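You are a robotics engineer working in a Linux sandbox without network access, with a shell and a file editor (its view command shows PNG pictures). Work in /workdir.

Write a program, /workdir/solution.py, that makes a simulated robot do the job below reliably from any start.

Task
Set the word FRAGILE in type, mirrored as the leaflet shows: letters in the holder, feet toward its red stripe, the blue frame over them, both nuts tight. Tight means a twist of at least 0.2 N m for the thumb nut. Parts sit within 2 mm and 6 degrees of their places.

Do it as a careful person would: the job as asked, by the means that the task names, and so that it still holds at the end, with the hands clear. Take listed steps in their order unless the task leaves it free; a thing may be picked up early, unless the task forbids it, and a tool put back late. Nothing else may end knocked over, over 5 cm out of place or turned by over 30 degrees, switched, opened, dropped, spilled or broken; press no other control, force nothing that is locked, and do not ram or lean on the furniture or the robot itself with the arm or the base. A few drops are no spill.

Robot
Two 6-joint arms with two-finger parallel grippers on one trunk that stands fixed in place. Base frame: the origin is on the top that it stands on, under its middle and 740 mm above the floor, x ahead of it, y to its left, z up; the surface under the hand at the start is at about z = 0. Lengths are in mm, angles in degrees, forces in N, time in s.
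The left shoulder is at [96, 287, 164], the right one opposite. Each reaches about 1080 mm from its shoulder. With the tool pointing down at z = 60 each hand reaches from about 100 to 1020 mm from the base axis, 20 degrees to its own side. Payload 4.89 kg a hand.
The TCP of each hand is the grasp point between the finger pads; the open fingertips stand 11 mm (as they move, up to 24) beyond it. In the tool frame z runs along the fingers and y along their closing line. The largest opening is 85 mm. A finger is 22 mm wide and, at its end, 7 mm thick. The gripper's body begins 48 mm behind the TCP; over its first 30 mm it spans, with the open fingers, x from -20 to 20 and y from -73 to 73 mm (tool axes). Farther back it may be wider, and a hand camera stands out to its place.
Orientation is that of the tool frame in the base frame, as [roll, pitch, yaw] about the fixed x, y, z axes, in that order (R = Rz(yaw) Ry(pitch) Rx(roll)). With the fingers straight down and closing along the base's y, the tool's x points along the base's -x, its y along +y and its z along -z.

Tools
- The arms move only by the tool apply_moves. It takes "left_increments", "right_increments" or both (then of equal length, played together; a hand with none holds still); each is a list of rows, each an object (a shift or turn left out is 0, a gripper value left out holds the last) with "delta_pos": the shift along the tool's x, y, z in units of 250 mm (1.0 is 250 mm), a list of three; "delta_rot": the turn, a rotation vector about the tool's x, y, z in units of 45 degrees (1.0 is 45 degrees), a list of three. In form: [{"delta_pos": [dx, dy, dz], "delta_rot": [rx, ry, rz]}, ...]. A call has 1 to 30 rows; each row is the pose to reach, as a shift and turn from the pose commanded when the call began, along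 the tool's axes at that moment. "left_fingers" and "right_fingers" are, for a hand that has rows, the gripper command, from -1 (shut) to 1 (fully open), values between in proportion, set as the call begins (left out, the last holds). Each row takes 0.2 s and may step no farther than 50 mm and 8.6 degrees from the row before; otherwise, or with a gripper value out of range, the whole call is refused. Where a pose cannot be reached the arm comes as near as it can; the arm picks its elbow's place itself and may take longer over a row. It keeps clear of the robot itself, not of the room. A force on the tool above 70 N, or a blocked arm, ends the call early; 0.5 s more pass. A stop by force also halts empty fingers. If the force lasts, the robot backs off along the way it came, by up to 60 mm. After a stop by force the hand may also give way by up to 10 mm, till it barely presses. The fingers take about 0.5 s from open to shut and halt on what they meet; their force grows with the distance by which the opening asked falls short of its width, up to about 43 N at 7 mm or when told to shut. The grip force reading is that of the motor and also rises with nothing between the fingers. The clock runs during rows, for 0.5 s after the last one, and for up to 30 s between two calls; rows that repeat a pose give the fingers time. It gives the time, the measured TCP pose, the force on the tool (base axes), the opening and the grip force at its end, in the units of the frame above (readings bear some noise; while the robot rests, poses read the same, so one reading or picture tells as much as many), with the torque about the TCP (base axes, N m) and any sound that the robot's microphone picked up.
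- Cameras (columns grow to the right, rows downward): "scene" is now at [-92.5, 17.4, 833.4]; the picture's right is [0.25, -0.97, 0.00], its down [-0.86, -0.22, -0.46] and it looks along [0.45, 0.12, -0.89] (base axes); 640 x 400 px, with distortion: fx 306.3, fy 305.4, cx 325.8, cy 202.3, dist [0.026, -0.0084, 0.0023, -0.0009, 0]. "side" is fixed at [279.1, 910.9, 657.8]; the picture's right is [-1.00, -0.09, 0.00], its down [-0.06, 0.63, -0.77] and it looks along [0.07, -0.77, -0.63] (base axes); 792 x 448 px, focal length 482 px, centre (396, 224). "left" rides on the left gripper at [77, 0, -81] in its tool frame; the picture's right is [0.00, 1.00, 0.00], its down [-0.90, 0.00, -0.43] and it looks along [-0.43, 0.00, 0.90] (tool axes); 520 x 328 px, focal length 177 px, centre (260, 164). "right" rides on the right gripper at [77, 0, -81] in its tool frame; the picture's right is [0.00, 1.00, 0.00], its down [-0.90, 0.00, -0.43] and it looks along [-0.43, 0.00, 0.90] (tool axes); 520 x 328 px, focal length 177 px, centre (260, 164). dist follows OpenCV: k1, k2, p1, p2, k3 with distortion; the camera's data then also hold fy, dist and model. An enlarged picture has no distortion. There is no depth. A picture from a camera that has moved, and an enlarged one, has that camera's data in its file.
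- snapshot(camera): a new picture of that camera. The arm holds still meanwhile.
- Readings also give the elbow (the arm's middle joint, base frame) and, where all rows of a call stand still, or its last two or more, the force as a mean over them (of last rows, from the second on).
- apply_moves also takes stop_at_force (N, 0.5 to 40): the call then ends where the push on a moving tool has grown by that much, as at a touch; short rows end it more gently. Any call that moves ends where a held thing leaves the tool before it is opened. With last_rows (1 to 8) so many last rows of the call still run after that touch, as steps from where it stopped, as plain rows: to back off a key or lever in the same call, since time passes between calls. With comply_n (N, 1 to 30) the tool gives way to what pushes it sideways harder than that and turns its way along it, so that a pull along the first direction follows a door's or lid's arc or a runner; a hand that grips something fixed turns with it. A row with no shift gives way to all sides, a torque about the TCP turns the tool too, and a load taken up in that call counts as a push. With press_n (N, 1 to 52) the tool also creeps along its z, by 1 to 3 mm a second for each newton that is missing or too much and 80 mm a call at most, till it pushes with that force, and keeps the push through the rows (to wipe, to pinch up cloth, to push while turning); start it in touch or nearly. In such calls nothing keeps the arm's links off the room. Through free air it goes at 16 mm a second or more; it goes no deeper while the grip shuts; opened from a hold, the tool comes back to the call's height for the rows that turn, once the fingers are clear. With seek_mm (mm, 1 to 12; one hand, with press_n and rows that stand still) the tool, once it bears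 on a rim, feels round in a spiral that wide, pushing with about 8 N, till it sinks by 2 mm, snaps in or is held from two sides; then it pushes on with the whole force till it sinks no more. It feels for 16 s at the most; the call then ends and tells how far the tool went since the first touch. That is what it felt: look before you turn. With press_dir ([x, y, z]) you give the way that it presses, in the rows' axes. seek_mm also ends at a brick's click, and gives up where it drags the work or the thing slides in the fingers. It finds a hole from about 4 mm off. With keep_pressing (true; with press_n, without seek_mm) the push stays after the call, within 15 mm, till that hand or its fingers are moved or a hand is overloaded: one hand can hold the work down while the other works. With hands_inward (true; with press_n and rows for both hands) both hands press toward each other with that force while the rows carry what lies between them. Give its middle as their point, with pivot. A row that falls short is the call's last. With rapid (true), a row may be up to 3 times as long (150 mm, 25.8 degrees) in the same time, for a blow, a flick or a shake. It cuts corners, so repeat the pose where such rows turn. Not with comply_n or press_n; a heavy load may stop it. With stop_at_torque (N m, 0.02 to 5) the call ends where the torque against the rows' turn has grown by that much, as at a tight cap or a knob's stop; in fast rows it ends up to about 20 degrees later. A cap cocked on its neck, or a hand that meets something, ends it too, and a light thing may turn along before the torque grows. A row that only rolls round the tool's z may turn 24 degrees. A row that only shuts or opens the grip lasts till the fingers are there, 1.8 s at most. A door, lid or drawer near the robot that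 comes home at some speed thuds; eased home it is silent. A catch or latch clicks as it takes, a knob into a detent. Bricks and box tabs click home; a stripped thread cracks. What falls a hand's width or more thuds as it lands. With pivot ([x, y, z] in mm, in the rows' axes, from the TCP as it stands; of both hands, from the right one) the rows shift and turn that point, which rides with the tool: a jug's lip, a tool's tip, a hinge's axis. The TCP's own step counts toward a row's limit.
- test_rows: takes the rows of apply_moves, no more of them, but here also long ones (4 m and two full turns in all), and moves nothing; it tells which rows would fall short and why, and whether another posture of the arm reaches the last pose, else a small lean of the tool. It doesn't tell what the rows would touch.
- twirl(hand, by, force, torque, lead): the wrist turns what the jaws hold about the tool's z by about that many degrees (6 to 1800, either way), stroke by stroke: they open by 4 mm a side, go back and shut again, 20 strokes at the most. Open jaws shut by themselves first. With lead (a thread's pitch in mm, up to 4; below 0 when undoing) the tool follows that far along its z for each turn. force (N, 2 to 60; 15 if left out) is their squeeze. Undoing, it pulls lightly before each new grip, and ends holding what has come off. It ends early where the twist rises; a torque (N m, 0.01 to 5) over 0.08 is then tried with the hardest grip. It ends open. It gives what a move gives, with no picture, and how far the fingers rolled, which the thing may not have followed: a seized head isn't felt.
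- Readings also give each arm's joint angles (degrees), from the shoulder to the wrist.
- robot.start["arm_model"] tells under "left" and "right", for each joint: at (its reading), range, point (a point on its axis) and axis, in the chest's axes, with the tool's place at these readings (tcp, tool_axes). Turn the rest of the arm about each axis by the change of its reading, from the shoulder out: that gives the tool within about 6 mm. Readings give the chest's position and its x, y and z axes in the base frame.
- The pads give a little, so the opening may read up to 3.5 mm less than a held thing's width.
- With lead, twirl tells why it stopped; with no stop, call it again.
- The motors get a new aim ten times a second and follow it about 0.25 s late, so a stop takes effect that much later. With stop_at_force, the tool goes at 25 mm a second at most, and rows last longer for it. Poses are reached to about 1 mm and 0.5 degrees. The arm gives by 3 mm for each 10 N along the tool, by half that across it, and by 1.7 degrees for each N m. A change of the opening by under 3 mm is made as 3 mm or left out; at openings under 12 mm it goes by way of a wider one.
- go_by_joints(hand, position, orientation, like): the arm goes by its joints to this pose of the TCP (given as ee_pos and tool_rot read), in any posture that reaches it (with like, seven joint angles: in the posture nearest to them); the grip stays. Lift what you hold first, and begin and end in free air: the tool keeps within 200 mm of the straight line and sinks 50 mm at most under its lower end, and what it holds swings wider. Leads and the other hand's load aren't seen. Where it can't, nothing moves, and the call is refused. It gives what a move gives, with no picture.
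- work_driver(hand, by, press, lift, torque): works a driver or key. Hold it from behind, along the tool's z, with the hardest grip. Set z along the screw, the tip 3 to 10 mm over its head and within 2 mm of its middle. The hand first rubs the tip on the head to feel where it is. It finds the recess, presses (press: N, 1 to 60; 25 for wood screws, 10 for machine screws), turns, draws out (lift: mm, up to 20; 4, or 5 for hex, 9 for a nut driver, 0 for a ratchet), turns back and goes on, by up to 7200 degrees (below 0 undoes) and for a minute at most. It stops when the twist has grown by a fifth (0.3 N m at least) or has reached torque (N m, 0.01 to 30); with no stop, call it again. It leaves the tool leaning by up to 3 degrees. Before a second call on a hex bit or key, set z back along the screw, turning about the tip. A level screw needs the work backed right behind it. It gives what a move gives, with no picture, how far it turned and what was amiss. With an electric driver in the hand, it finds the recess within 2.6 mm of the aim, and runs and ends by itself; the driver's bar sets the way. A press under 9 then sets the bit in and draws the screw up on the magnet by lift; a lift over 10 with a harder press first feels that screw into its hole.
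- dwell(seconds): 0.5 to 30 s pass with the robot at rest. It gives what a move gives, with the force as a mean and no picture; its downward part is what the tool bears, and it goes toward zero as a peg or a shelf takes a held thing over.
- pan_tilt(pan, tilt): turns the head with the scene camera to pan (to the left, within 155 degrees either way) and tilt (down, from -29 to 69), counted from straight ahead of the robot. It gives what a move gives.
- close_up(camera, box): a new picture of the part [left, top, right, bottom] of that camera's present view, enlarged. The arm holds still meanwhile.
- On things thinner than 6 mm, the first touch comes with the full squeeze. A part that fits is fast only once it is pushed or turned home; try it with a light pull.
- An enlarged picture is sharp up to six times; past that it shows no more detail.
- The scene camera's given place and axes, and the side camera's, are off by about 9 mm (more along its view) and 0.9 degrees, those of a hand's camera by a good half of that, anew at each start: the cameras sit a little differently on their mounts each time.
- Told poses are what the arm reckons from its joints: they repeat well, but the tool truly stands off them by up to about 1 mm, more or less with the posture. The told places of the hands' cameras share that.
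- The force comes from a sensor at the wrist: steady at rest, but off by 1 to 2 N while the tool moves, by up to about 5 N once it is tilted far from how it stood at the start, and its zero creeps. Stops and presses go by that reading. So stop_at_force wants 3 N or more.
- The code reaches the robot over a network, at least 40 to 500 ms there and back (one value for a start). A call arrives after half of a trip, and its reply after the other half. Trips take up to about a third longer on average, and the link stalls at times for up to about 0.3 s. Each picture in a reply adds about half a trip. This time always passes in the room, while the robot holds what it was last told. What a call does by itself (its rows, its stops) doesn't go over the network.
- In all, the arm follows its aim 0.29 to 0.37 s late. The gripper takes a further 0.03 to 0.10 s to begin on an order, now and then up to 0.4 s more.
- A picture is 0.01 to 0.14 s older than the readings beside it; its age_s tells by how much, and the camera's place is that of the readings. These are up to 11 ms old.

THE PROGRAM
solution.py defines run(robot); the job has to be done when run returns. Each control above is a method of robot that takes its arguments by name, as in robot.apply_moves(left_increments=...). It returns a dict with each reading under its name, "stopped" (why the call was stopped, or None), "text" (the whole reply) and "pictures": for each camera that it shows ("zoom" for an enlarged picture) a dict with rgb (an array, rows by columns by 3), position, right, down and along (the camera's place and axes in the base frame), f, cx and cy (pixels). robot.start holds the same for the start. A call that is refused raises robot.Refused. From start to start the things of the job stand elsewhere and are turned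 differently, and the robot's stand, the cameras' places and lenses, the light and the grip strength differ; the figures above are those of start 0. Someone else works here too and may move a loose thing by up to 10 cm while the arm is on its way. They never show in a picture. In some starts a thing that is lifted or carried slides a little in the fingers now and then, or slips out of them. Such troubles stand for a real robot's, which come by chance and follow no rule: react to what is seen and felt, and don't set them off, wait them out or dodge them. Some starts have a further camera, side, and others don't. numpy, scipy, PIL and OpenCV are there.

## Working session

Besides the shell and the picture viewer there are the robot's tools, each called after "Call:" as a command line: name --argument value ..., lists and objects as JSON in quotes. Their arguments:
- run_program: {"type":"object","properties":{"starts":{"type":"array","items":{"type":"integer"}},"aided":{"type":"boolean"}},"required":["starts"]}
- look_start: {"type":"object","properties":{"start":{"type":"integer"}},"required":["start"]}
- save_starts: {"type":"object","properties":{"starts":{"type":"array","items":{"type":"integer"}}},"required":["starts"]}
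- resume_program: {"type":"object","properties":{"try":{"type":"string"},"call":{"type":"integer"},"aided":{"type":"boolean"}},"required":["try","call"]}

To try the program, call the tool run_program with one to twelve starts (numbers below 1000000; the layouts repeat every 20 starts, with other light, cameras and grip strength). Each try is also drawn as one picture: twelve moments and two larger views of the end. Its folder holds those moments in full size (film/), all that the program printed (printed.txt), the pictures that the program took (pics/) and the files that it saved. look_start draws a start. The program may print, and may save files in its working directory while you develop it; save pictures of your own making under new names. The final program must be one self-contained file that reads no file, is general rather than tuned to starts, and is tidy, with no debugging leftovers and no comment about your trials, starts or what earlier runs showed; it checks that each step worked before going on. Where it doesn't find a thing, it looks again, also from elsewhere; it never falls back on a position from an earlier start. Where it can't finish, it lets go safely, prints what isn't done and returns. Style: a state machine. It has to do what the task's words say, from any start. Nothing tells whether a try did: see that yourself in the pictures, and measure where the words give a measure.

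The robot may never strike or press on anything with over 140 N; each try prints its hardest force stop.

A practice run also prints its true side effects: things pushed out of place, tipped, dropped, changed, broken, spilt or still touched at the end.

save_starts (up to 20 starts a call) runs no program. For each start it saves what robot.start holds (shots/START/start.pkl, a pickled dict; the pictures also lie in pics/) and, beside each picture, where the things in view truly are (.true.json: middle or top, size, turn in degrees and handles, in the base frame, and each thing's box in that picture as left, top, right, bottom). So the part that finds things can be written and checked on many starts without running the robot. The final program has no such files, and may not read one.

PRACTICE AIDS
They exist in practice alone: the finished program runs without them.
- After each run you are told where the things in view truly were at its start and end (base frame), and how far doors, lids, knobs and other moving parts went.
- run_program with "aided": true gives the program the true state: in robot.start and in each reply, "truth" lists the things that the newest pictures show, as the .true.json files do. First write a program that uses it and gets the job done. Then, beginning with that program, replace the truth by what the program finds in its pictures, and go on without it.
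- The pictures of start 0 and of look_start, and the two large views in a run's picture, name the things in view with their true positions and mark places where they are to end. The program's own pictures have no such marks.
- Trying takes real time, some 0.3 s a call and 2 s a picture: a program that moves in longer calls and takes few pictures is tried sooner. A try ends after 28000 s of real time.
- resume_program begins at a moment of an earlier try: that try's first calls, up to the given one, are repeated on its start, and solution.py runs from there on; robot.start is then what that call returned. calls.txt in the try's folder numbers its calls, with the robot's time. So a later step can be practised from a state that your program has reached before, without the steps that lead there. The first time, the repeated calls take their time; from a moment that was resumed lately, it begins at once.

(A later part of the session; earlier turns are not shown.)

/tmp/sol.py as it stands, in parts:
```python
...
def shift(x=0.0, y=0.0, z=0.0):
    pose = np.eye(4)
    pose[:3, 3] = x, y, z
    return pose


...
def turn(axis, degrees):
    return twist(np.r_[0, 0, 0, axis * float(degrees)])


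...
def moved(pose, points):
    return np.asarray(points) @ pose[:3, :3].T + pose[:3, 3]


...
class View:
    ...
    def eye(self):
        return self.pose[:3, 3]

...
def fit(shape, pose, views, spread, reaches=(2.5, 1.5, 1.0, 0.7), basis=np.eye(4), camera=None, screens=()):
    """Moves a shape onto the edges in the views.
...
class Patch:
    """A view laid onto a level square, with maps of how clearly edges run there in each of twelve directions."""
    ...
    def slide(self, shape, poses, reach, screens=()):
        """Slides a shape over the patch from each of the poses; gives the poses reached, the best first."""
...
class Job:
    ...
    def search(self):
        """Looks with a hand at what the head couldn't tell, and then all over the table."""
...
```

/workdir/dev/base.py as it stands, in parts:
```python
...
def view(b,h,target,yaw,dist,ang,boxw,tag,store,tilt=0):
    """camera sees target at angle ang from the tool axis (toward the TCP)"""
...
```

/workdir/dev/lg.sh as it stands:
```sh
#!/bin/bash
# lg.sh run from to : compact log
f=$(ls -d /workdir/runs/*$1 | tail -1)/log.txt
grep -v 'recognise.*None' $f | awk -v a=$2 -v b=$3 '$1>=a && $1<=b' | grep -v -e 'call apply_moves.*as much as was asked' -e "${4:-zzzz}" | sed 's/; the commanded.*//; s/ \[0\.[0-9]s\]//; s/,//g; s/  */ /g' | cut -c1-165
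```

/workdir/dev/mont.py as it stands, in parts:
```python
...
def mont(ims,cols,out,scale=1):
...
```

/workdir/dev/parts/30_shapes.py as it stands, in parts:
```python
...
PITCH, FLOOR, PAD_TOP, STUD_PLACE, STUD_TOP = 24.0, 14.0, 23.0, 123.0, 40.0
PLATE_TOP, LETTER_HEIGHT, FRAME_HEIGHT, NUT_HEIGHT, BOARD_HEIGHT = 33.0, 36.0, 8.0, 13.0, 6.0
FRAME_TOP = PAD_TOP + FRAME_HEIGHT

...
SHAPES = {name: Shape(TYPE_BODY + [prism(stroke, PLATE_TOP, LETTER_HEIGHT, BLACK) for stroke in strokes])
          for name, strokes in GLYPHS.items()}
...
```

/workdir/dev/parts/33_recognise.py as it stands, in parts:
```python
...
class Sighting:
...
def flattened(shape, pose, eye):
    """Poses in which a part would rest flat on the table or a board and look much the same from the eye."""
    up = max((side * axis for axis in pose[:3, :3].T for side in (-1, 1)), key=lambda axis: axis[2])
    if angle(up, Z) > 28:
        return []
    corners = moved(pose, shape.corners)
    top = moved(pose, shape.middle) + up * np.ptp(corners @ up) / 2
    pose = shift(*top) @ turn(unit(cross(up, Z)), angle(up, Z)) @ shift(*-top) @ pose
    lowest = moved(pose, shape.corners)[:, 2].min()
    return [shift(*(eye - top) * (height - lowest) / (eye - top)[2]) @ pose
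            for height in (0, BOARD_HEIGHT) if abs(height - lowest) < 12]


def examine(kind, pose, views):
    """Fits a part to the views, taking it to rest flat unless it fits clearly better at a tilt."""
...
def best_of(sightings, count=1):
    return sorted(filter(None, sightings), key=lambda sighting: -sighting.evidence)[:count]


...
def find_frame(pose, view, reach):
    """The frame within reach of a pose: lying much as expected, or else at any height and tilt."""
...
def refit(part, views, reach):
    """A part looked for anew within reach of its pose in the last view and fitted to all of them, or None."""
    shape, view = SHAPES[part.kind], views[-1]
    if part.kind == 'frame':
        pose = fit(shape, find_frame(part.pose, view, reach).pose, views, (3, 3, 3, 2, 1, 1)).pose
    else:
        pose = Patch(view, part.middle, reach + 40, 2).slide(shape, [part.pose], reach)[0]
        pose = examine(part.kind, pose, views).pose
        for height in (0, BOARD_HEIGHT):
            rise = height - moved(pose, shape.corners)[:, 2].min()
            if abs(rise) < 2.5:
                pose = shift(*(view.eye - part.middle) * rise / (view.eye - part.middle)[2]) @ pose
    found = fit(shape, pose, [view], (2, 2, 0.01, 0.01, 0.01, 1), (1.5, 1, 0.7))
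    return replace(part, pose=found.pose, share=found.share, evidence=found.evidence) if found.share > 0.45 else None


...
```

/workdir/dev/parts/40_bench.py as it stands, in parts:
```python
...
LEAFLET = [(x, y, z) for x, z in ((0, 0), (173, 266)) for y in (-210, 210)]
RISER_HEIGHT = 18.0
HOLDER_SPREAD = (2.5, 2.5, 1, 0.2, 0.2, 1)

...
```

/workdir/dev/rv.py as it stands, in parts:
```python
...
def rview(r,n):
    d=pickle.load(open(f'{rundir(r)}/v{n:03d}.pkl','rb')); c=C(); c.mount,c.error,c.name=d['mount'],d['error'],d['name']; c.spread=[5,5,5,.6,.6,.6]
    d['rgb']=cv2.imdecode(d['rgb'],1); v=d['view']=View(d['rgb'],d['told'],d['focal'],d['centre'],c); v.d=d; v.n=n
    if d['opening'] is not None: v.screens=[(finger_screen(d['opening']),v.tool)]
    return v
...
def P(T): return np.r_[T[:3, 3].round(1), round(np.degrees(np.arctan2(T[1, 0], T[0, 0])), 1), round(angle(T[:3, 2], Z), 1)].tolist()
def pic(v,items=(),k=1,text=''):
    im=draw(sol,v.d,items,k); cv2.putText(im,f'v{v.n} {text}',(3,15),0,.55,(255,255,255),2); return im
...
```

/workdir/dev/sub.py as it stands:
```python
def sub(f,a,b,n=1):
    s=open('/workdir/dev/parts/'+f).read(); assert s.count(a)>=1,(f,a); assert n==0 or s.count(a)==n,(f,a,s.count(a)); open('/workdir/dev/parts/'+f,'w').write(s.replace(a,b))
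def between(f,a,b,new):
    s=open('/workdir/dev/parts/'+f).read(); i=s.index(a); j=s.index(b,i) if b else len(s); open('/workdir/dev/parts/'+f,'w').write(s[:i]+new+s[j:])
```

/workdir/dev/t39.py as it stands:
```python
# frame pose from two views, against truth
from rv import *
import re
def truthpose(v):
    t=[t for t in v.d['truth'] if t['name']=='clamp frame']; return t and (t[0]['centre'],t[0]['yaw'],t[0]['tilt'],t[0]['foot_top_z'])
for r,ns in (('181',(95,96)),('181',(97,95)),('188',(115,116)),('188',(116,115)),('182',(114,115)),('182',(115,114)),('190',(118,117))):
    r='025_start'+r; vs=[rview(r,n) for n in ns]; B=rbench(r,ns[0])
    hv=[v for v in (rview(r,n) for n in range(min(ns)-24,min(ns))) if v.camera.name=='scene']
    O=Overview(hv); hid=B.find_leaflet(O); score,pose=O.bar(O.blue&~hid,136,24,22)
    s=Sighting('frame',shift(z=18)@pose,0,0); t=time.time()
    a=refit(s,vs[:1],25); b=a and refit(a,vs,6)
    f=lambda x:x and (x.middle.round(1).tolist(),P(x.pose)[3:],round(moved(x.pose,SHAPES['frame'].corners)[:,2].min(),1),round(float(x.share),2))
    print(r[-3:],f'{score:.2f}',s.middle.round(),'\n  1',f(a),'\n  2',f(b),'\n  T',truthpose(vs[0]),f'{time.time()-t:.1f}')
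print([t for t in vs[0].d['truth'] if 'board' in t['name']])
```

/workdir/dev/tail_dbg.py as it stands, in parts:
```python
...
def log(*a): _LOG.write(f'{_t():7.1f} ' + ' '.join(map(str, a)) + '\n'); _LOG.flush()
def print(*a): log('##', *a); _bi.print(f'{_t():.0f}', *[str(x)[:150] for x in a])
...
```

View /tmp/v/a.png

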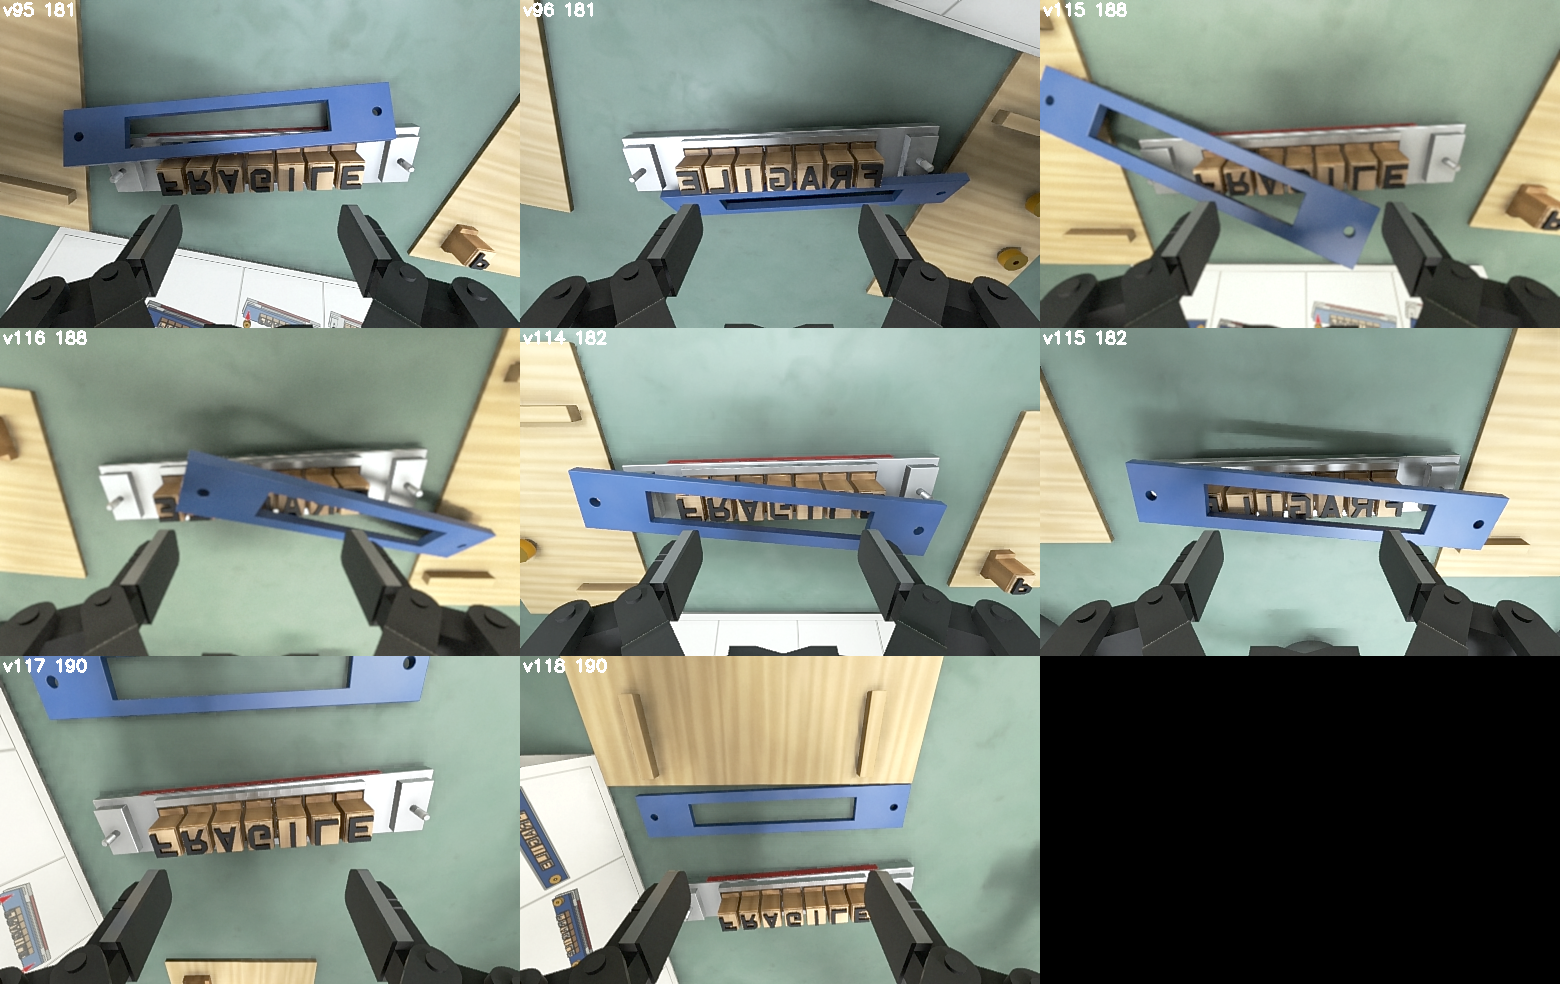

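```bash
cd /workdir/runs; grep -H -i -e 'leaves' -e 'left the' -e 'slip' -e '##' 01[789]*/log.txt 02[45]*/log.txt | grep -v -e 'holds 0' -e 'is set, fr' | cut -c1-220 | head -90
```

```text
018_start140/log.txt:  234.8 ## INSPECT: the R isn't where it was seen
018_start140/log.txt:  374.4 ## The A stopped 2.8 mm above its place.
018_start140/log.txt:  480.2 ## The frame stopped 17.7 mm above its place.
018_start140/log.txt:  486.1 ## The frame stopped 21.3 mm above its place.
018_start140/log.txt:  493.1 ## The frame stopped 21.4 mm above its place.
018_start140/log.txt:  500.2 ## The frame stopped 20.7 mm above its place.
018_start140/log.txt:  505.7 ## The frame stopped 21.5 mm above its place.
018_start140/log.txt:  517.0 ## The frame stopped 19.5 mm above its place.
018_start140/log.txt:  524.4 ## The frame stopped 20.3 mm above its place.
018_start140/log.txt:  530.1 ## The frame stopped 19.8 mm above its place.
018_start140/log.txt:  535.9 ## The frame stopped 20.0 mm above its place.
018_start140/log.txt:  541.1    call apply_moves stopped in row 1 (left hand): the held thing left the tool; the commanded pose is now the measured one  [0.0s]
018_start140/log.txt:  541.1 ## The frame stopped 34.2 mm above its place.
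018_start140/log.txt:  542.1 ## ALIGN: the holder isn't where it was
018_start140/log.txt:  776.2 ## INSPECT: no hand gets a view of the letter
018_start140/log.txt:  857.5 ## INSPECT: the G isn't where it was seen
018_start140/log.txt:  857.5 ## Giving up. Not done: R, A, G, I, frame, first nut, second nut.
018_start141/log.txt:  139.7 ## The R stopped 10.9 mm above its place.
018_start141/log.txt:  146.3 ## The R stopped 11.8 mm above its place.
018_start141/log.txt:  153.2 ## The R stopped 10.4 mm above its place.
018_start141/log.txt:  160.0 ## The R stopped 9.7 mm above its place.
018_start141/log.txt:  173.6 ## The R stopped 8.8 mm above its place.
018_start141/log.txt:  180.8 ## The R stopped 5.7 mm above its place.
018_start141/log.txt:  190.2 ## The R stopped 4.1 mm above its place.
018_start141/log.txt:  197.4 ## The R stopped 8.3 mm above its place.
018_start141/log.txt:  205.8 ## The R stopped 8.8 mm above its place.
018_start141/log.txt:  212.7 ## The R stopped 8.0 mm above its place.
018_start141/log.txt:  219.8 ## The R stopped 8.3 mm above its place.
018_start141/log.txt:  226.7 ## The R stopped 10.0 mm above its place.
018_start141/log.txt:  233.5 ## The R stopped 9.1 mm above its place.
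018_start141/log.txt:  240.5 ## The R stopped 7.5 mm above its place.
018_start141/log.txt:  248.0 ## The R stopped 9.3 mm above its place.
018_start141/log.txt:  249.8 ## Giving up. Not done: F, R, A, I, L, E, frame, first nut, second nut.
018_start142/log.txt:  241.2    call apply_moves stopped in row 4 (right hand): the held thing left the tool; the commanded pose is now the measured one  [0.0s]
018_start142/log.txt:  241.2 ## CARRY: the right arm stopped: stopped in row 4 (right hand): the held thing left the tool; the commanded pose is now the measured one
018_start142/log.txt:  474.7    call apply_moves stopped in row 13 (left hand): the held thing left the tool; the commanded pose is now the measured one  [0.0s]
018_start142/log.txt:  474.7 ## CARRY: the left arm stopped: stopped in row 13 (left hand): the held thing left the tool; the commanded pose is now the measured one
018_start142/log.txt:  676.3 ## SET_DOWN: the part isn't seen in the fingers
018_start142/log.txt:  678.4    call apply_moves stopped in row 2 (right hand): the held thing left the tool; the commanded pose is now the measured one  [0.0s]
018_start142/log.txt:  678.4 ## RECOVER: the right arm stopped: stopped in row 2 (right hand): the held thing left the tool; the commanded pose is now the measured one
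018_start142/log.txt:  840.5 ## SET_DOWN: the left arm stopped: stopped in row 3 (left hand): the arm was blocked (hand on something outside); the commanded pose is now the measured one
018_start142/log.txt:  841.6 ## RECOVER: the left arm stopped: stopped in row 2 (left hand): the arm was blocked (hand on something outside); the commanded pose is now the measured one
018_start142/log.txt:  842.7 ## RECOVER: the left arm stopped: stopped in row 2 (left hand): the arm was blocked (hand on something outside); the commanded pose is now the measured one
018_start142/log.txt:  843.9 ## RECOVER: the left arm stopped: stopped in row 2 (left hand): the arm was blocked (hand on something outside); the commanded pose is now the measured one
018_start142/log.txt:  845.0 ## RECOVER: the left arm stopped: stopped in row 2 (left hand): the arm was blocked (hand on something outside); the commanded pose is now the measured one
018_start142/log.txt:  846.1 ## RECOVER: the left arm stopped: stopped in row 2 (left hand): the arm was blocked (hand on something outside); the commanded pose is now the measured one
018_start142/log.txt:  848.0 ## RECOVER: the left arm stopped: stopped in row 2 (left hand): the arm was blocked (hand on something outside); the commanded pose is now the measured one
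018_start142/log.txt:  849.4 ## RECOVER: the left arm stopped: stopped in row 3 (left hand): the arm was blocked; the commanded pose is now the measured one
018_start142/log.txt:  851.4 ## RECOVER: the left arm stopped: stopped in row 2 (left hand): the arm was blocked (hand on something outside); the commanded pose is now the measured one
018_start142/log.txt:  852.8 ## RECOVER: the left arm stopped: stopped in row 3 (left hand): the arm was blocked (hand on something outside); the commanded pose is now the measured one
018_start142/log.txt:  984.7 ## The L stopped 31.6 mm above its place.
018_start142/log.txt:  986.0 ## Giving up. Not done: R, I, L, frame, first nut, second nut.
018_start150/log.txt:  160.1 ## The A stopped 4.2 mm above its place.
018_start150/log.txt:  256.9 ## INSPECT: no hand gets a view of the L
018_start150/log.txt:  583.2 ## The L stopped 2.7 mm above its place.
018_start150/log.txt:  781.9    call apply_moves stopped in row 4 (left hand): the held thing left the tool; the commanded pose is now the measured one  [0.0s]
018_start150/log.txt:  781.9 ## CARRY: the left arm stopped: stopped in row 4 (left hand): the held thing left the tool; the commanded pose is now the measured one
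018_start150/log.txt:  885.8 ## SEARCH: no part that can be taken was found for: A, I
018_start150/log.txt: 1019.0 ## SEARCH: no part that can be taken was found for: A, I
018_start150/log.txt: 1199.5 ## SEARCH: no part that can be taken was found for: A, I
018_start150/log.txt: 1382.7 ## SEARCH: no part that can be taken was found for: A, I
018_start150/log.txt: 1490.8 ## The L stopped 2.6 mm above its place.
018_start150/log.txt: 1572.1 ## SEARCH: no part that can be taken was found for: A, I
018_start150/log.txt: 1704.3 ## SEARCH: no part that can be taken was found for: A, I
018_start150/log.txt: 1818.8 ## The R stopped 31.0 mm above its place.
018_start150/log.txt: 1822.8 ## The R stopped 31.3 mm above its place.
018_start150/log.txt: 1826.5 ## The R stopped 33.5 mm above its place.
018_start150/log.txt: 1832.0 ## The R stopped 33.5 mm above its place.
018_start150/log.txt: 1833.3 ## Giving up. Not done: R, A, I, frame, first nut, second nut.
019_start160/log.txt:  237.5 ## retry A
019_start160/log.txt:  389.1 ## INSPECT: the nut isn't where it was seen
019_start160/log.txt:  649.5 ## TIGHTEN: the second nut isn't tight: the twist at the wrist rose to the torque asked for
019_start160/log.txt:  730.8 ## TIGHTEN: the second nut isn't tight: the twist at the wrist rose to the torque asked for
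019_start160/log.txt:  813.2 ## TIGHTEN: the second nut isn't tight: the twist at the wrist rose to the torque asked for
019_start160/log.txt: 1101.8 ## TIGHTEN: the first nut isn't tight: the twist at the wrist rose to the torque asked for
019_start160/log.txt: 1180.0 ## TIGHTEN: the first nut isn't tight: the twist at the wrist rose to the torque asked for
019_start163/log.txt:  231.5    call apply_moves stopped in row 4 (right hand): the held thing left the tool; the commanded pose is now the measured one  [0.0s]
019_start163/log.txt:  231.5 ## CARRY: the right arm stopped: stopped in row 4 (right hand): the held thing left the tool; the commanded pose is now the measured one
019_start163/log.txt:  369.3    call apply_moves stopped in row 13 (right hand): the held thing left the tool; the commanded pose is now the measured one  [0.0s]
019_start163/log.txt:  369.3 ## CARRY: the right arm stopped: stopped in row 13 (right hand): the held thing left the tool; the commanded pose is now the measured one
019_start163/log.txt:  819.3 ## TIGHTEN: the first nut isn't tight: the twist at the wrist rose to the torque asked for
019_start163/log.txt: 1089.5 ## TIGHTEN: the second nut isn't tight: the twist at the wrist rose to the torque asked for
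019_start164/log.txt:  611.0 ## TIGHTEN: the first nut isn't tight: the twist at the wrist rose to the torque asked for
019_start164/log.txt:  688.0 ## INSPECT: the nut isn't where it was seen
019_start164/log.txt:  784.8 ## retry first nut
019_start164/log.txt:  791.8 ## retry first nut
019_start164/log.txt:  796.6 ## retry first nut
019_start164/log.txt:  801.5 ## INSERT: the first nut stops 13 mm above its place
019_start164/log.txt: 1103.0 ## TIGHTEN: the second nut isn't tight: the twist at the wrist rose to the torque asked for
019_start169/log.txt:   63.2 ## INSPECT: the F isn't where it was seen
```

```bash
cd /workdir/runs; for f in 01[89]*/log.txt 02[45]*/log.txt; do grep -B6 -e 'call apply_moves.*held thing left' $f | grep -e 'CARRY' -e 'ALIGN' -e 'INSERT' -e 'SET_DOWN' -e 'held thing' -e travel -e RECOVER| sed "s|^|${f%/log.txt} |" | cut -c1-130; done
```

```text
018_start140   538.5 INSERT frame
018_start140   541.1    call apply_moves stopped in row 1 (left hand): the held thing left the tool; the commanded pose is now the
018_start142   238.0 CARRY I
018_start142   241.2    call apply_moves stopped in row 4 (right hand): the held thing left the tool; the commanded pose is now th
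018_start142   468.2 CARRY 
018_start142   474.7    call apply_moves stopped in row 13 (left hand): the held thing left the tool; the commanded pose is now th
018_start142   672.7 CARRY 
018_start142   676.3    travel right [500.9, 360.5, 87.8, -150.0, 165.0] True [0.0s]
018_start142   676.3 SET_DOWN 
018_start142   676.3 ## SET_DOWN: the part isn't seen in the fingers
018_start142   676.3 RECOVER 
018_start142   678.4    call apply_moves stopped in row 2 (right hand): the held thing left the tool; the commanded pose is now th
018_start150   777.5 CARRY frame
018_start150   781.9    call apply_moves stopped in row 4 (left hand): the held thing left the tool; the commanded pose is now the
019_start163   230.0 CARRY A
019_start163   231.5    call apply_moves stopped in row 4 (right hand): the held thing left the tool; the commanded pose is now th
019_start163   364.2 CARRY R
019_start163   369.3    call apply_moves stopped in row 13 (right hand): the held thing left the tool; the commanded pose is now t
024_start172   399.5 CARRY frame
024_start172   402.6    call apply_moves stopped in row 4 (left hand): the held thing left the tool; the commanded pose is now the
024_start173   308.4 CARRY frame
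024_start173   312.0    call apply_moves stopped in row 8 (left hand): the held thing left the tool; the commanded pose is now the
024_start173   889.0 CARRY second nut
024_start173   890.5    call apply_moves stopped in row 4 (right hand): the held thing left the tool; the commanded pose is now th
025_start182   283.1 CARRY E
025_start182   284.9    call apply_moves stopped in row 4 (left hand): the held thing left the tool; the commanded pose is now the
```

```bash
cd /workdir/runs; grep -h 'refit.*frame' 024*/log.txt 025_start19[235]/log.txt | cut -c1-160 | head -50; grep -h -A4 'INSERT frame' 024*/log.txt | grep feel | cut -c1-150 | head
```

```text
  712.2    refit [93] frame [378.4, -187.6, 18.0, 0.0, 0.0] -> frame [378.4, -185.9, 17.3, 0.2, 0.3] sh 0.79 ev 571 [0.2s]
  719.1    refit [93, 94] frame [378.4, -185.9, 17.3, 0.2, 0.3] -> frame [377.3, -184.5, 19.8, 0.1, 1.2] sh 0.71 ev 300 [0.2s]
  888.8    refit [122] frame [382.4, -187.5, 18.0, 0.0, 0.0] -> frame [378.3, -184.9, 17.2, 0.6, 0.8] sh 0.76 ev 523 [0.2s]
  895.7    refit [122, 123] frame [378.3, -184.9, 17.2, 0.6, 0.8] -> frame [377.7, -185.9, 18.2, 0.5, 1.3] sh 0.72 ev 275 [0.2s]
 1061.2    refit [151] frame [382.3, -187.5, 18.0, 0.0, 0.0] -> frame [378.3, -185.1, 17.1, 0.5, 1.1] sh 0.81 ev 590 [0.2s]
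 1068.0    refit [151, 152] frame [378.3, -185.1, 17.1, 0.5, 1.1] -> frame [377.6, -186.5, 19.1, 0.5, 2.1] sh 0.66 ev 225 [0.2s]
 1259.8    refit [179] frame [378.4, -187.6, 18.0, 0.0, 0.0] -> frame [379.0, -187.0, 17.2, 0.4, 0.6] sh 0.82 ev 609 [0.2s]
 1266.7    refit [179, 180] frame [379.0, -187.0, 17.2, 0.4, 0.6] -> frame [378.1, -187.0, 17.6, 0.4, 0.9] sh 0.82 ev 353 [0.2s]
 1424.0    refit [206] frame [386.2, -191.4, 18.0, 0.0, 0.0] -> frame [383.6, -187.0, 17.2, 1.3, 1.0] sh 0.79 ev 557 [0.2s]
 1430.8    refit [206, 207] frame [383.6, -187.0, 17.2, 1.3, 1.0] -> frame [382.6, -187.9, 18.2, 1.2, 1.6] sh 0.71 ev 266 [0.2s]
 1604.5    refit [236] frame [386.2, -191.4, 18.0, 0.0, 0.0] -> frame [383.4, -186.4, 16.9, 1.1, 0.9] sh 0.80 ev 574 [0.2s]
 1611.6    refit [236, 237] frame [383.4, -186.4, 16.9, 1.1, 0.9] -> frame [384.9, -188.1, 19.4, 1.2, 2.1] sh 0.66 ev 249 [0.2s]
 1780.5    refit [265] frame [394.0, -191.4, 18.0, 0.0, 0.0] -> frame [392.4, -187.3, 17.0, 1.2, 1.1] sh 0.79 ev 564 [0.2s]
 1787.4    refit [265, 266] frame [392.4, -187.3, 17.0, 1.2, 1.1] -> frame [390.8, -188.4, 18.6, 1.2, 1.7] sh 0.69 ev 269 [0.2s]
 1815.8    refit [265, 267] frame [390.8, -188.4, 18.6, 1.2, 1.7] -> frame [392.7, -187.7, 17.6, 1.0, 1.4] sh 0.77 ev 319 [0.2s]
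 1997.3    refit [291] frame [390.1, -191.4, 18.0, 0.0, 0.0] -> frame [388.2, -188.5, 17.4, 1.4, 0.7] sh 0.85 ev 640 [0.2s]
 2004.2    refit [291, 292] frame [388.2, -188.5, 17.4, 1.4, 0.7] -> frame [387.3, -188.6, 17.4, 1.3, 0.7] sh 0.74 ev 297 [0.2s]
 2170.2    refit [319] frame [391.6, -192.3, 18.0, 3.0, 0.0] -> frame [390.0, -188.4, 17.1, 2.2, 1.1] sh 0.82 ev 596 [0.2s]
 2177.1    refit [319, 320] frame [390.0, -188.4, 17.1, 2.2, 1.1] -> frame [388.8, -189.6, 18.8, 2.1, 1.9] sh 0.68 ev 259 [0.2s]
 2361.6    refit [345] frame [383.8, -192.7, 18.0, 3.0, 0.0] -> frame [382.3, -190.6, 17.5, 1.9, 0.6] sh 0.83 ev 623 [0.3s]
 2368.8    refit [345, 346] frame [382.3, -190.6, 17.5, 1.9, 0.6] -> frame [381.3, -189.4, 19.4, 1.8, 1.7] sh 0.70 ev 260 [0.2s]
 2536.7    refit [375] frame [379.9, -192.9, 18.0, 3.0, 0.0] -> frame [375.6, -189.6, 16.7, 2.0, 0.9] sh 0.75 ev 508 [0.2s]
 2543.9    refit [375, 376] frame [375.6, -189.6, 16.7, 2.0, 0.9] -> frame [376.2, -191.4, 19.3, 2.0, 2.3] sh 0.66 ev 226 [0.2s]
 2711.3    refit [404] frame [379.9, -192.9, 18.0, 3.0, 0.0] -> frame [376.9, -189.8, 17.4, 2.3, 1.1] sh 0.78 ev 548 [0.2s]
 2743.4    refit [404, 405] frame [376.9, -189.8, 17.4, 2.3, 1.1] -> frame [377.7, -191.3, 20.1, 1.8, 2.5] sh 0.72 ev 302 [0.2s]
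 2937.3    refit [433] frame [383.8, -192.7, 18.0, 3.0, 0.0] -> frame [383.9, -192.0, 17.4, 1.6, 0.7] sh 0.84 ev 627 [0.1s]
 2944.3    refit [433, 434] frame [383.9, -192.0, 17.4, 1.6, 0.7] -> frame [381.6, -190.3, 20.4, 1.6, 2.3] sh 0.67 ev 279 [0.1s]
 3019.7    refit [449] frame [383.4, -185.0, 18.0, 3.0, 0.0] -> frame [383.0, -183.0, 17.1, 2.1, 0.9] sh 0.78 ev 555 [0.2s]
 3026.9    refit [449, 450] frame [383.0, -183.0, 17.1, 2.1, 0.9] -> frame [384.5, -184.6, 19.7, 2.0, 2.0] sh 0.64 ev 215 [0.2s]
 3198.7    refit [479] frame [379.7, -189.1, 18.0, 3.0, 0.0] -> frame [378.5, -183.6, 17.0, 2.1, 0.9] sh 0.77 ev 533 [0.2s]
 3205.7    refit [479, 480] frame [378.5, -183.6, 17.0, 2.1, 0.9] -> frame [377.3, -185.0, 18.8, 2.1, 1.7] sh 0.71 ev 267 [0.2s]
 3381.1    refit [508] frame [379.7, -189.1, 18.0, 3.0, 0.0] -> frame [378.0, -184.1, 17.0, 2.5, 1.0] sh 0.76 ev 529 [0.2s]
 3411.0    refit [508, 509] frame [378.0, -184.1, 17.0, 2.5, 1.0] -> frame [377.4, -184.9, 18.2, 2.2, 1.7] sh 0.72 ev 277 [0.2s]
 3419.5    refit [508, 510] frame [377.4, -184.9, 18.2, 2.2, 1.7] -> frame [379.3, -185.8, 20.0, 2.1, 2.5] sh 0.74 ev 322 [0.2s]
 3615.3    refit [536] frame [387.5, -188.6, 18.0, 3.0, 0.0] -> frame [388.0, -185.8, 17.2, 1.8, 0.6] sh 0.86 ev 653 [0.3s]
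 3622.3    refit [536, 537] frame [388.0, -185.8, 17.2, 1.8, 0.6] -> frame [387.3, -185.9, 17.4, 1.8, 0.8] sh 0.75 ev 304 [0.2s]
  563.1    refit [83] frame [327.4, -183.9, 18.0, 0.0, 0.0] -> frame [328.6, -185.3, 17.9, 0.1, 1.0] sh 0.73 ev 488 [0.2s]
  570.0    refit [83, 84] frame [328.6, -185.3, 17.9, 0.1, 1.0] -> frame [328.4, -185.9, 17.1, 0.0, 0.6] sh 0.75 ev 301 [0.2s]
  304.6    refit [59] frame [331.7, -188.0, 18.0, 0.0, 0.0] -> frame [327.6, -184.1, 17.5, 0.0, 1.1] sh 0.81 ev 591 [0.2s]
  309.7    refit [59, 60] frame [327.6, -184.1, 17.5, 0.0, 1.1] -> frame [328.1, -184.9, 18.7, 0.1, 1.6] sh 0.75 ev 290 [0.2s]
  399.1    refit [68] frame [389.7, -129.1, 18.0, 0.0, 0.0] -> frame [387.8, -131.0, 16.6, -0.1, 0.4] sh 0.81 ev 595 [0.3s]
  404.3    refit [68, 69] frame [387.8, -131.0, 16.6, -0.1, 0.4] -> frame [385.7, -129.7, 18.5, 0.1, 0.9] sh 0.71 ev 300 [0.2s]
  387.0    refit [80] frame [280.1, -229.5, 18.0, 3.0, 0.0] -> frame [280.1, -231.1, 16.2, 2.0, 0.3] sh 0.79 ev 549 [0.2s]
  392.4    refit [80, 81] frame [280.1, -231.1, 16.2, 2.0, 0.3] -> frame [278.9, -231.0, 16.7, 1.9, 0.3] sh 0.72 ev 318 [0.2s]
  467.2    refit [104] frame [232.8, -145.3, 18.0, 168.0, 0.0] -> frame [235.7, -147.2, 2.8, 167.8, 2.5] sh 0.79 ev 574 [1.2s]
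  473.8    refit [104, 105] frame [235.7, -147.2, 2.8, 167.8, 2.5] -> frame [232.8, -144.9, 5.3, 167.8, 1.2] sh 0.50 ev 115 [0.2s]
  296.5    refit [59] frame [276.7, -137.3, 18.0, 0.0, 0.0] -> frame [278.4, -136.0, 17.9, 0.4, 0.7] sh 0.83 ev 606 [0.2s]
  301.7    refit [59, 60] frame [278.4, -136.0, 17.9, 0.4, 0.7] -> frame [278.7, -135.3, 18.7, 0.4, 0.9] sh 0.75 ev 297 [0.2s]
  372.1    refit [83] frame [292.6, -35.7, 18.0, 39.0, 0.0] -> frame [265.6, -45.2, 40.2, 43.2, 12.1] sh 0.83 ev 580 [1.4s]
  378.6    refit [83, 84] frame [265.6, -45.2, 40.2, 43.2, 12.1] -> frame [266.2, -44.8, 40.5, 43.0, 12.1] sh 0.73 ev 314 [0.2s]
  740.8    feel False to [394.4, 3.5, 77.5, 107.7, 179.3] at [394.8, 3.7, 77.5, 107.5, 179.4] F [-0.2  1.2 -2.6] [0.0s]
  745.0    feel True to [394.4, 3.5, 45.0, 107.7, 179.3] at [394.8, 3.1, 62.1, 107.4, 179.1] F [ 0.   1.4 -1.9] [0.0s]
  757.2    feel False to [397.4, -4.5, 77.2, 107.3, 175.5] at [397.5, -4.5, 77.2, 107.2, 175.6] F [ 0.   0.3 -2.9] [0.0s]
  760.7    feel True to [397.4, -4.5, 44.7, 107.3, 175.5] at [397.9, -4.5, 67.0, 107.2, 175.3] F [0.8 0.7 0.4] [0.0s]
  776.6    feel False to [397.5, -3.0, 76.7, 107.4, 177.5] at [397.2, -2.7, 76.8, 107.6, 177.6] F [-0.5  0.8 -2.5] [0.0s]
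  781.5    feel True to [397.5, -3.0, 44.2, 107.4, 177.5] at [396.9, -2.5, 55.8, 107.2, 177.6] F [ 0.7 -0.2  0.3] [0.0s]
  799.3    feel False to [397.5, -3.6, 79.0, 107.8, 175.6] at [397.4, -3.6, 79.2, 107.9, 175.7] F [ 0.   0.6 -2.4] [0.0s]
  803.1    feel True to [397.5, -3.6, 46.5, 107.8, 175.6] at [397.7, -3.4, 66.5, 107.9, 175.4] F [ 0.4  0.2 -1.8] [0.0s]
  918.1    feel False to [398.0, -4.8, 76.4, -72.1, 179.9] at [398.1, -5.0, 76.4, -72.0, 180.0] F [ 0.  -0.1 -1.2] [0.0s]
  921.5    feel True to [398.0, -4.8, 43.9, -72.1, 179.9] at [398.0, -4.6, 66.6, -72.0, 179.5] F [-0.5 -0.2  1.8] [0.0s]
```

```bash
cd /workdir/dev; cp -r parts /tmp/parts_v4; export OMP_NUM_THREADS=1; python - <<'E'
from sub import *
sub('33_recognise.py','''    """Poses in which a part would rest flat on the table or a board and look much the same from the eye."""''','''    """Poses in which a part would rest flat on the table, a board or the risers and look much the same from the eye."""''')
sub('33_recognise.py','''    return [shift(*(eye - top) * (height - lowest) / (eye - top)[2]) @ pose
            for height in (0, BOARD_HEIGHT) if abs(height - lowest) < 12]''','''    heights = [0, BOARD_HEIGHT] + [RISER_HEIGHT] * (shape is SHAPES['frame'])
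    return [shift(*(eye - top) * (height - lowest) / (eye - top)[2]) @ pose
            for height in heights if abs(height - lowest) < 12]''')
between('33_recognise.py','''    if part.kind == 'frame':
        pose = fit(shape, find_frame''','''    found = fit(shape, pose, [view], (2, 2, 0.01''','''    if part.kind == 'frame':
        guesses = [find_frame(part.pose, each, reach).pose for each in views[-2:]]
    else:
        guesses = Patch(view, part.middle, reach + 40, 2).slide(shape, [part.pose], reach)
    pose = best_of(examine(part.kind, guess, views) for guess in guesses)[0].pose
    lowest = moved(pose, shape.corners)[:, 2].min()
    rise = BOARD_HEIGHT * (lowest > BOARD_HEIGHT / 2) - lowest
    if abs(rise) < 2.5 or lowest < 0:
        pose = shift(*(view.eye - part.middle) * rise / (view.eye - part.middle)[2]) @ pose
''')
sub('40_bench.py','RISER_HEIGHT = 18.0\n','')
sub('30_shapes.py','''PLATE_TOP, LETTER_HEIGHT, FRAME_HEIGHT, NUT_HEIGHT, BOARD_HEIGHT = 33.0, 36.0, 8.0, 13.0, 6.0
''','''PLATE_TOP, LETTER_HEIGHT, FRAME_HEIGHT, NUT_HEIGHT = 33.0, 36.0, 8.0, 13.0
BOARD_HEIGHT, RISER_HEIGHT = 6.0, 18.0    # the boards on which the parts lie, and the two risers under the frame
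''')
E
./mk.sh; cat refit.py | head -20; python t39.py
cat > t40.py <<'E'
# replay the frame refits of logged runs
from rv import *
import re
for d in sorted(glob.glob('/workdir/runs/02[45]_*')):
    k=0
    for l in open(d+'/log.txt'):
        m=re.search(r'refit \[(\d+), (\d+)\] frame \[(.*?)\] -> (.*)',l)
        if not m: continue
        k+=1
        if k>4: break
        r=d.split('/')[-1]; vs=[rview(r,int(m[i])) for i in (1,2)]; p=[float(x) for x in m[3].split(',')]
        if p[4]>5: continue
        t=time.time(); s=Sighting('frame',shift(*p[:3])@turn(Z,p[3]),0,0); a=refit(s,vs,6)
        T=[t for t in vs[1].d['truth'] or [] if t['name']=='clamp frame']
        print(r[-3:],m[4][6:50],'|',a and (P(a.pose),round(float(a.share),2)),T and (T[0]['centre'],T[0]['yaw'],T[0]['tilt']),f'{time.time()-t:.1f}')
E
python t40.py
```

```text
2058 ../solution.py
from ds import *
sol=load_code(); from sol import *
np.set_printoptions(suppress=True,linewidth=200)
def score(S,items,sig=0.3):
    tot=0
    for view,pose,*sc in items:
        P,st,w=S.outline(pose,view,*sc)
        if len(P)<4: continue
        _,_,off,stg=edge_offsets(view,moved(pose,P),st@pose[:3,:3].T,0.9)
        tot+=(w*stg*np.exp(-.5*(off/sig)**2)).sum()/w.sum()
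    return tot/len(items)
def descend(make,p,items,steps,names=None,sig=0.3):
    p=np.array(p,float); best=score(make(p),items,sig)
    for h in steps:
        for k in range(len(p)):
            for d in (h,-h):
                moved_=False
                while True:
                    q=p.copy(); q[k]+=d
                    try: v=score(make(q),items,sig)
181 0.57 [359. -14.  22.] 
  1 ([361.9, -14.0, 19.3], [109.8, 31.7], np.float64(-0.0), 0.72) 
  2 ([362.5, -14.5, 19.4], [109.8, 32.0], np.float64(0.0), 0.72) 
  T ([362.0, -14.0, 19.0], -70.0, 31, [0.0, 38.0]) 1.5
181 0.57 [359. -14.  22.] 
  1 ([362.4, -15.5, 18.9], [109.8, 31.5], np.float64(-0.0), 0.74) 
  2 ([361.9, -14.1, 19.2], [109.8, 31.6], np.float64(-0.0), 0.73) 
  T ([362.0, -14.0, 19.0], -70.0, 31, [0.0, 38.0]) 1.5
188 0.41 [334.  -5.  22.] 
  1 ([324.5, 4.8, 46.9], [70.3, 23.8], np.float64(6.0), 0.73) 
  2 ([324.6, 5.6, 48.2], [70.6, 25.1], np.float64(6.0), 0.68) 
  T ([324.0, 4.0, 48.0], 70.0, 24, [6.0, 89.0]) 1.4
188 0.41 [334.  -5.  22.] 
  1 ([324.4, 5.8, 47.7], [70.7, 25.1], np.float64(6.0), 0.71) 
  2 ([322.8, 3.8, 48.3], [70.6, 25.1], np.float64(6.0), 0.54) 
  T ([324.0, 4.0, 48.0], 70.0, 24, [6.0, 89.0]) 0.5
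182 0.54 [313.  -4.  22.] 
  1 ([298.1, 2.1, 53.2], [84.2, 0.5], np.float64(48.9), 0.84) 
  2 ([297.3, 2.7, 54.0], [84.1, 0.3], np.float64(49.8), 0.72) 
  T ([298.0, 2.0, 54.0], 84.0, 0, [50.0, 58.0]) 1.5
182 0.54 [313.  -4.  22.] 
  1 ([317.6, 2.3, 44.7], [79.5, 46.6], np.float64(0.0), 0.45) 
  2 None 
  T ([298.0, 2.0, 54.0], 84.0, 0, [50.0, 58.0]) 3.5
190 0.58 [365. -54.  22.] 
  1 ([373.1, -55.5, 4.3], [2.4, 0.4], np.float64(-0.0), 0.63) 
  2 ([371.7, -55.1, 4.4], [2.5, 0.4], np.float64(0.0), 0.76) 
  T ([373.0, -56.0, 4.0], 2.0, 0, [0.0, 8.0]) 1.5
[{'name': 'clamp board', 'centre': [386.0, -170.0, 9.0], 'size': [170.0, 300.0, 18.0], 'yaw': -90.0, 'tilt': 0, 'foot_top_z': [0.0, 18.0]}]
161 [377.3, -184.5, 19.8, 0.1, 1.2] sh 0.71 ev 3 | ([377.4, -184.6, 19.6, 0.1, 0.4], 0.72) ([378.0, -185.0, 22.0], 0.0, 0) 0.4
161 [377.7, -185.9, 18.2, 0.5, 1.3] sh 0.72 ev 2 | ([377.8, -185.8, 18.0, 0.5, 0.4], 0.75) ([379.0, -185.0, 22.0], 0.0, 0) 0.4
161 [377.6, -186.5, 19.1, 0.5, 2.1] sh 0.66 ev 2 | ([377.7, -186.5, 19.1, 0.5, 2.2], 0.66) ([379.0, -186.0, 22.0], 0.0, 0) 0.4
161 [378.1, -187.0, 17.6, 0.4, 0.9] sh 0.82 ev 3 | ([378.1, -187.0, 17.6, 0.4, 0.3], 0.81) ([378.0, -186.0, 22.0], 0.0, 0) 0.4
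162 [328.4, -185.9, 17.1, 0.0, 0.6] sh 0.75 ev 3 | ([328.5, -186.0, 17.1, 0.1, 0.3], 0.76) ([328.0, -185.0, 22.0], 0.0, 0) 0.4
165 [328.1, -184.9, 18.7, 0.1, 1.6] sh 0.75 ev 2 | ([328.0, -184.8, 18.3, 0.0, 0.6], 0.77) ([328.0, -185.0, 22.0], 0.0, 0) 0.4
170 [385.7, -129.7, 18.5, 0.1, 0.9] sh 0.71 ev 3 | ([386.0, -129.8, 18.4, 0.1, 0.5], 0.71) ([386.0, -130.0, 22.0], 0.0, 0) 0.4
172 [278.9, -231.0, 16.7, 1.9, 0.3] sh 0.72 ev 3 | ([279.0, -231.0, 16.8, 1.9, 0.2], 0.72) ([279.0, -230.0, 22.0], 2.0, 0) 0.4
172 [232.8, -144.9, 5.3, 167.8, 1.2] sh 0.50 ev  | None ([235.0, -145.0, 8.0], -12.0, 176) 0.4
173 [278.7, -135.3, 18.7, 0.4, 0.9] sh 0.75 ev 2 | ([278.6, -135.4, 18.6, 0.4, 0.4], 0.75) ([278.0, -135.0, 22.0], 0.0, 0) 0.4
175 [376.4, -235.3, 18.7, -0.2, 1.8] sh 0.69 ev  | ([376.5, -235.2, 18.4, -0.1, 0.6], 0.72) ([378.0, -235.0, 22.0], 0.0, 0) 0.4
181 [379.4, -185.1, 16.6, -0.1, 0.6] sh 0.74 ev  | ([378.8, -185.1, 16.8, -0.1, 0.4], 0.75) ([378.0, -185.0, 22.0], 0.0, 0) 1.3
182 [328.6, -184.4, 18.7, 0.0, 1.9] sh 0.72 ev 2 | ([328.6, -184.5, 18.6, 0.0, 0.8], 0.74) ([328.0, -185.0, 22.0], 0.0, 0) 0.4
188 [325.0, -135.2, 19.5, -0.3, 2.3] sh 0.70 ev  | ([325.0, -135.2, 19.5, -0.3, 2.3], 0.7) ([328.0, -135.0, 22.0], 0.0, 0) 0.3
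190 [385.5, -130.0, 17.6, 0.1, 1.3] sh 0.78 ev 3 | ([385.6, -130.0, 17.6, 0.1, 0.5], 0.79) ([386.0, -130.0, 22.0], 0.0, 0) 0.4
190 [372.3, -55.3, -1.6, 2.4, 0.7] sh 0.77 ev 36 | ([372.8, -55.0, 0.2, 2.3, 0.3], 0.62) ([373.0, -56.0, 4.0], 2.0, 0) 0.4
190 [372.0, -55.1, -2.1, 2.4, 0.6] sh 0.79 ev 36 | ([369.3, -54.8, 0.5, 2.3, 0.3], 0.67) ([373.0, -56.0, 4.0], 2.0, 0) 0.4
190 [372.6, -55.2, -1.5, 2.4, 0.7] sh 0.74 ev 33 | ([370.9, -55.0, 0.2, 2.3, 0.3], 0.66) ([373.0, -56.0, 4.0], 2.0, 0) 0.4
192 [279.4, -229.5, 15.9, 2.1, 0.2] sh 0.60 ev 1 | ([279.3, -229.5, 16.0, 2.1, 0.1], 0.61) ([279.0, -230.0, 22.0], 2.0, 0) 0.4
193 [278.1, -135.2, 17.7, 0.2, 1.3] sh 0.75 ev 3 | ([277.9, -135.2, 17.6, 0.2, 0.6], 0.76) ([278.0, -135.0, 22.0], 0.0, 0) 0.4
193 [277.2, -136.6, 19.1, -0.3, 1.4] sh 0.66 ev  | ([277.1, -136.7, 19.1, -0.3, 0.6], 0.66) ([278.0, -136.0, 22.0], 0.0, 0) 0.4
195 [378.0, -235.6, 18.8, -0.0, 1.1] sh 0.78 ev  | ([378.1, -235.5, 18.7, -0.0, 0.4], 0.78) ([378.0, -235.0, 22.0], 0.0, 0) 0.4
```

```bash
cd /workdir/dev; ./lg.sh 024_start172 395 520 'recognise' | cut -c1-150; grep -i frame ../runs/024_start172/printed.txt | head; ls ../runs/024_start172 | grep -v '^v[0-9]'; rm -f /tmp/v/a.png; python - <<'E'
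from rv import *
r='024_start172'
for n in (80,104,105,106,107,108,140):
    try: v=rview(r,n); print(n,[t for t in v.d['truth'] if t['name']=='clamp frame'])
    except Exception as e: print(e)
mont([pic(rview(r,n),k=1.5) for n in (80,104,105,107)],2,'/tmp/v/a.png')
E
```

```text
 398.0 feel False to [279.0 -231.1 39.8 1.9 179.7] at [279.3 -230.9 39.8 1.8 179.6] F [-0.8 0. 0.4]
 399.5 set_fingers 0 -> 48.1
 399.5 CARRY frame
 402.6 call apply_moves stopped in row 4 (left hand): the held thing left the tool
 402.6 ## CARRY: the left arm stopped: stopped in row 4 (left hand): the held thing left the tool
 402.6 RECOVER frame
 404.2 set_fingers 11.0 -> 10.8
 407.2 feel False to [246.9 -72.5 145.7 -12.3 179.7] at [246.5 -72.8 145.8 -12.2 179.8] F [-0.2 -0.2 -0.5]
 407.2 SURVEY frame
 423.9 set_fingers 85.0 -> 85.3
 425.7 set_fingers 85.0 -> 85.3
 425.7 TAKE_STOCK frame
 445.4 travel right [243.1 -83.1 118.3 -105.0 180.0] True
 445.4 find_holder v102 ([246.2 -72.7 0.1 -12.4 0.3] 0.58) [2.9s]
 455.3 travel right [249.6 -62.8 118.3 75.0 180.0] True
 455.3 find_holder v103 ([247.4 -74.1 0.2 -12.3 0.3] 0.56) [2.5s]
 455.3 holder_views [102 103] [246.8 -73.4 0.0 -12.3 0.0] [5.7s]
 455.3 seated frame [102 103] False sh 0.21
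 455.3 seated F [102 103] [71.8 -0.5 14.0 -0.6 0.6] sh 0.62
 455.3 seated R [102 103] [48.6 0.3 14.2 -0.2 0.5] sh 0.64
 455.3 seated A [102 103] [24.1 -0.3 14.1 -0.1 0.2] sh 0.64
 455.3 seated G [102 103] [0.0 0.2 14.2 -0.9 0.5] sh 0.69
 455.3 seated I [102 103] [-24.2 0.0 14.3 -0.1 0.5] sh 0.65
 455.3 seated L [102 103] [-48.1 -0.4 14.1 -0.4 0.6] sh 0.66
 455.3 seated E [102 103] [-72.0 0.2 14.2 -0.1 0.4] sh 0.66
 455.3 CHOOSE frame
 455.3 best frame right frame cost 2.0 w 47.8 grasp [232.8 -145.3 41.0 168.0 180.0] goal [246.8 -73.4 23.0 167.7 0.0]
 455.3 INSPECT 
 467.2 travel right [239.6 -122.8 147.2 75.0 180.0] True
 467.2 refit [104] frame [232.8 -145.3 18.0 168.0 0.0] -> frame [235.7 -147.2 2.8 167.8 2.5] sh 0.79 ev 574 [1.2s]
 467.2 APPROACH 
 467.2 best frame right frame cost 2.0 w 47.8 grasp [235.3 -146.2 25.8 167.8 177.5] goal [246.8 -73.4 23.0 167.7 0.0]
 472.3 travel right [234.2 -143.1 100.8 167.8 177.5] True
 473.8 set_fingers 62.8 -> 63.2
 473.8 refit [104 105] frame [235.7 -147.2 2.8 167.8 2.5] -> frame [232.8 -144.9 5.3 167.8 1.2] sh 0.50 ev 115
 473.8 best frame right frame cost 1.7 w 47.8 grasp [232.5 -144.6 29.0 167.8 178.8] goal [246.8 -73.4 23.0 167.7 0.0]
 473.8 set_fingers 62.8 -> 63.2
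 473.8 PICK 
 479.5 feel False to [232.5 -144.6 29.0 167.8 178.8] at [233.3 -144.2 28.9 168.1 178.6] F [0. 0. 0.5]
 481.7 set_fingers 0 -> 48.1
 481.7 CARRY frame
 485.5 travel right [246.8 -73.4 91.8 167.7 180.0] True
 485.5 ALIGN frame
 485.5 see_held v106 [248.5 -75.0 66.6 167.4 1.6] sh 0.74 slid [-1.4 -0.2 1.6] 0.3d
 485.5 find_holder v106 ([247.7 -72.4 -0.2 -12.4 0.1] 0.61)
 487.7 see_held v107 [248.4 -72.6 68.0 167.8 0.3] sh 0.76 slid [-2.1 -0.1 1.6] 0.5d
 487.7 find_holder v107 ([248.0 -72.7 -0.6 -12.3 0.1] 0.62)
 487.7 INSERT frame
 490.6 feel False to [245.1 -71.8 77.9 167.8 178.6] at [244.6 -72.3 78.0 168.1 178.6] F [ 0. -0.4 -2.1]
 496.5 feel False to [245.1 -71.8 45.4 167.8 178.6] at [245.1 -71.8 48.8 167.7 178.4] F [-1.9 -2. 7.8]
 498.5 set_fingers 59.1 -> 59.1
 500.0 CHECK frame
 500.0 find_holder v108 ([247.5 -72.2 0.5 -12.2 0.3] 0.67)
 500.0 seated frame [108] [0.1 -0.1 24.3 0.1 0.8] sh 0.72
 500.0 CHOOSE frame
 500.0 best nut left first nut cost 3.0 w 25.1 grasp [275.1 -335.4 33.2 108.9 180.0] goal [367.7 -98.2 31.0 17.8 0.0]
 500.0 INSPECT 
1467 FRAGILE is set, framed and clamped.
calls.txt
film
film.png
log.txt
pics
printed.txt
solution.py
states.pkl
80 [{'name': 'clamp frame', 'centre': [279.0, -230.0, 22.0], 'size': [272.0, 48.0, 8.0], 'yaw': 2.0, 'tilt': 0, 'foot_top_z': [18.0, 26.0]}]
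104 [{'name': 'clamp frame', 'centre': [235.0, -145.0, 8.0], 'size': [272.0, 48.0, 8.0], 'yaw': -12.0, 'tilt': 176, 'foot_top_z': [0.0, 15.0]}]
105 [{'name': 'clamp frame', 'centre': [235.0, -145.0, 8.0], 'size': [272.0, 48.0, 8.0], 'yaw': -12.0, 'tilt': 176, 'foot_top_z': [0.0, 15.0]}]
106 [{'name': 'clamp frame', 'centre': [249.0, -75.0, 71.0], 'size': [272.0, 48.0, 8.0], 'yaw': -13.0, 'tilt': 177, 'foot_top_z': [65.0, 76.0]}]
107 [{'name': 'clamp frame', 'centre': [248.0, -72.0, 72.0], 'size': [272.0, 48.0, 8.0], 'yaw': -12.0, 'tilt': 179, 'foot_top_z': [67.0, 77.0]}]
108 [{'name': 'clamp frame', 'centre': [247.0, -71.0, 27.0], 'size': [272.0, 48.0, 8.0], 'yaw': -12.0, 'tilt': 180, 'foot_top_z': [23.0, 31.0]}]
140 [{'name': 'clamp frame', 'centre': [247.0, -70.0, 27.0], 'size': [272.0, 48.0, 8.0], 'yaw': -12.0, 'tilt': 180, 'foot_top_z': [23.0, 31.0]}]
```

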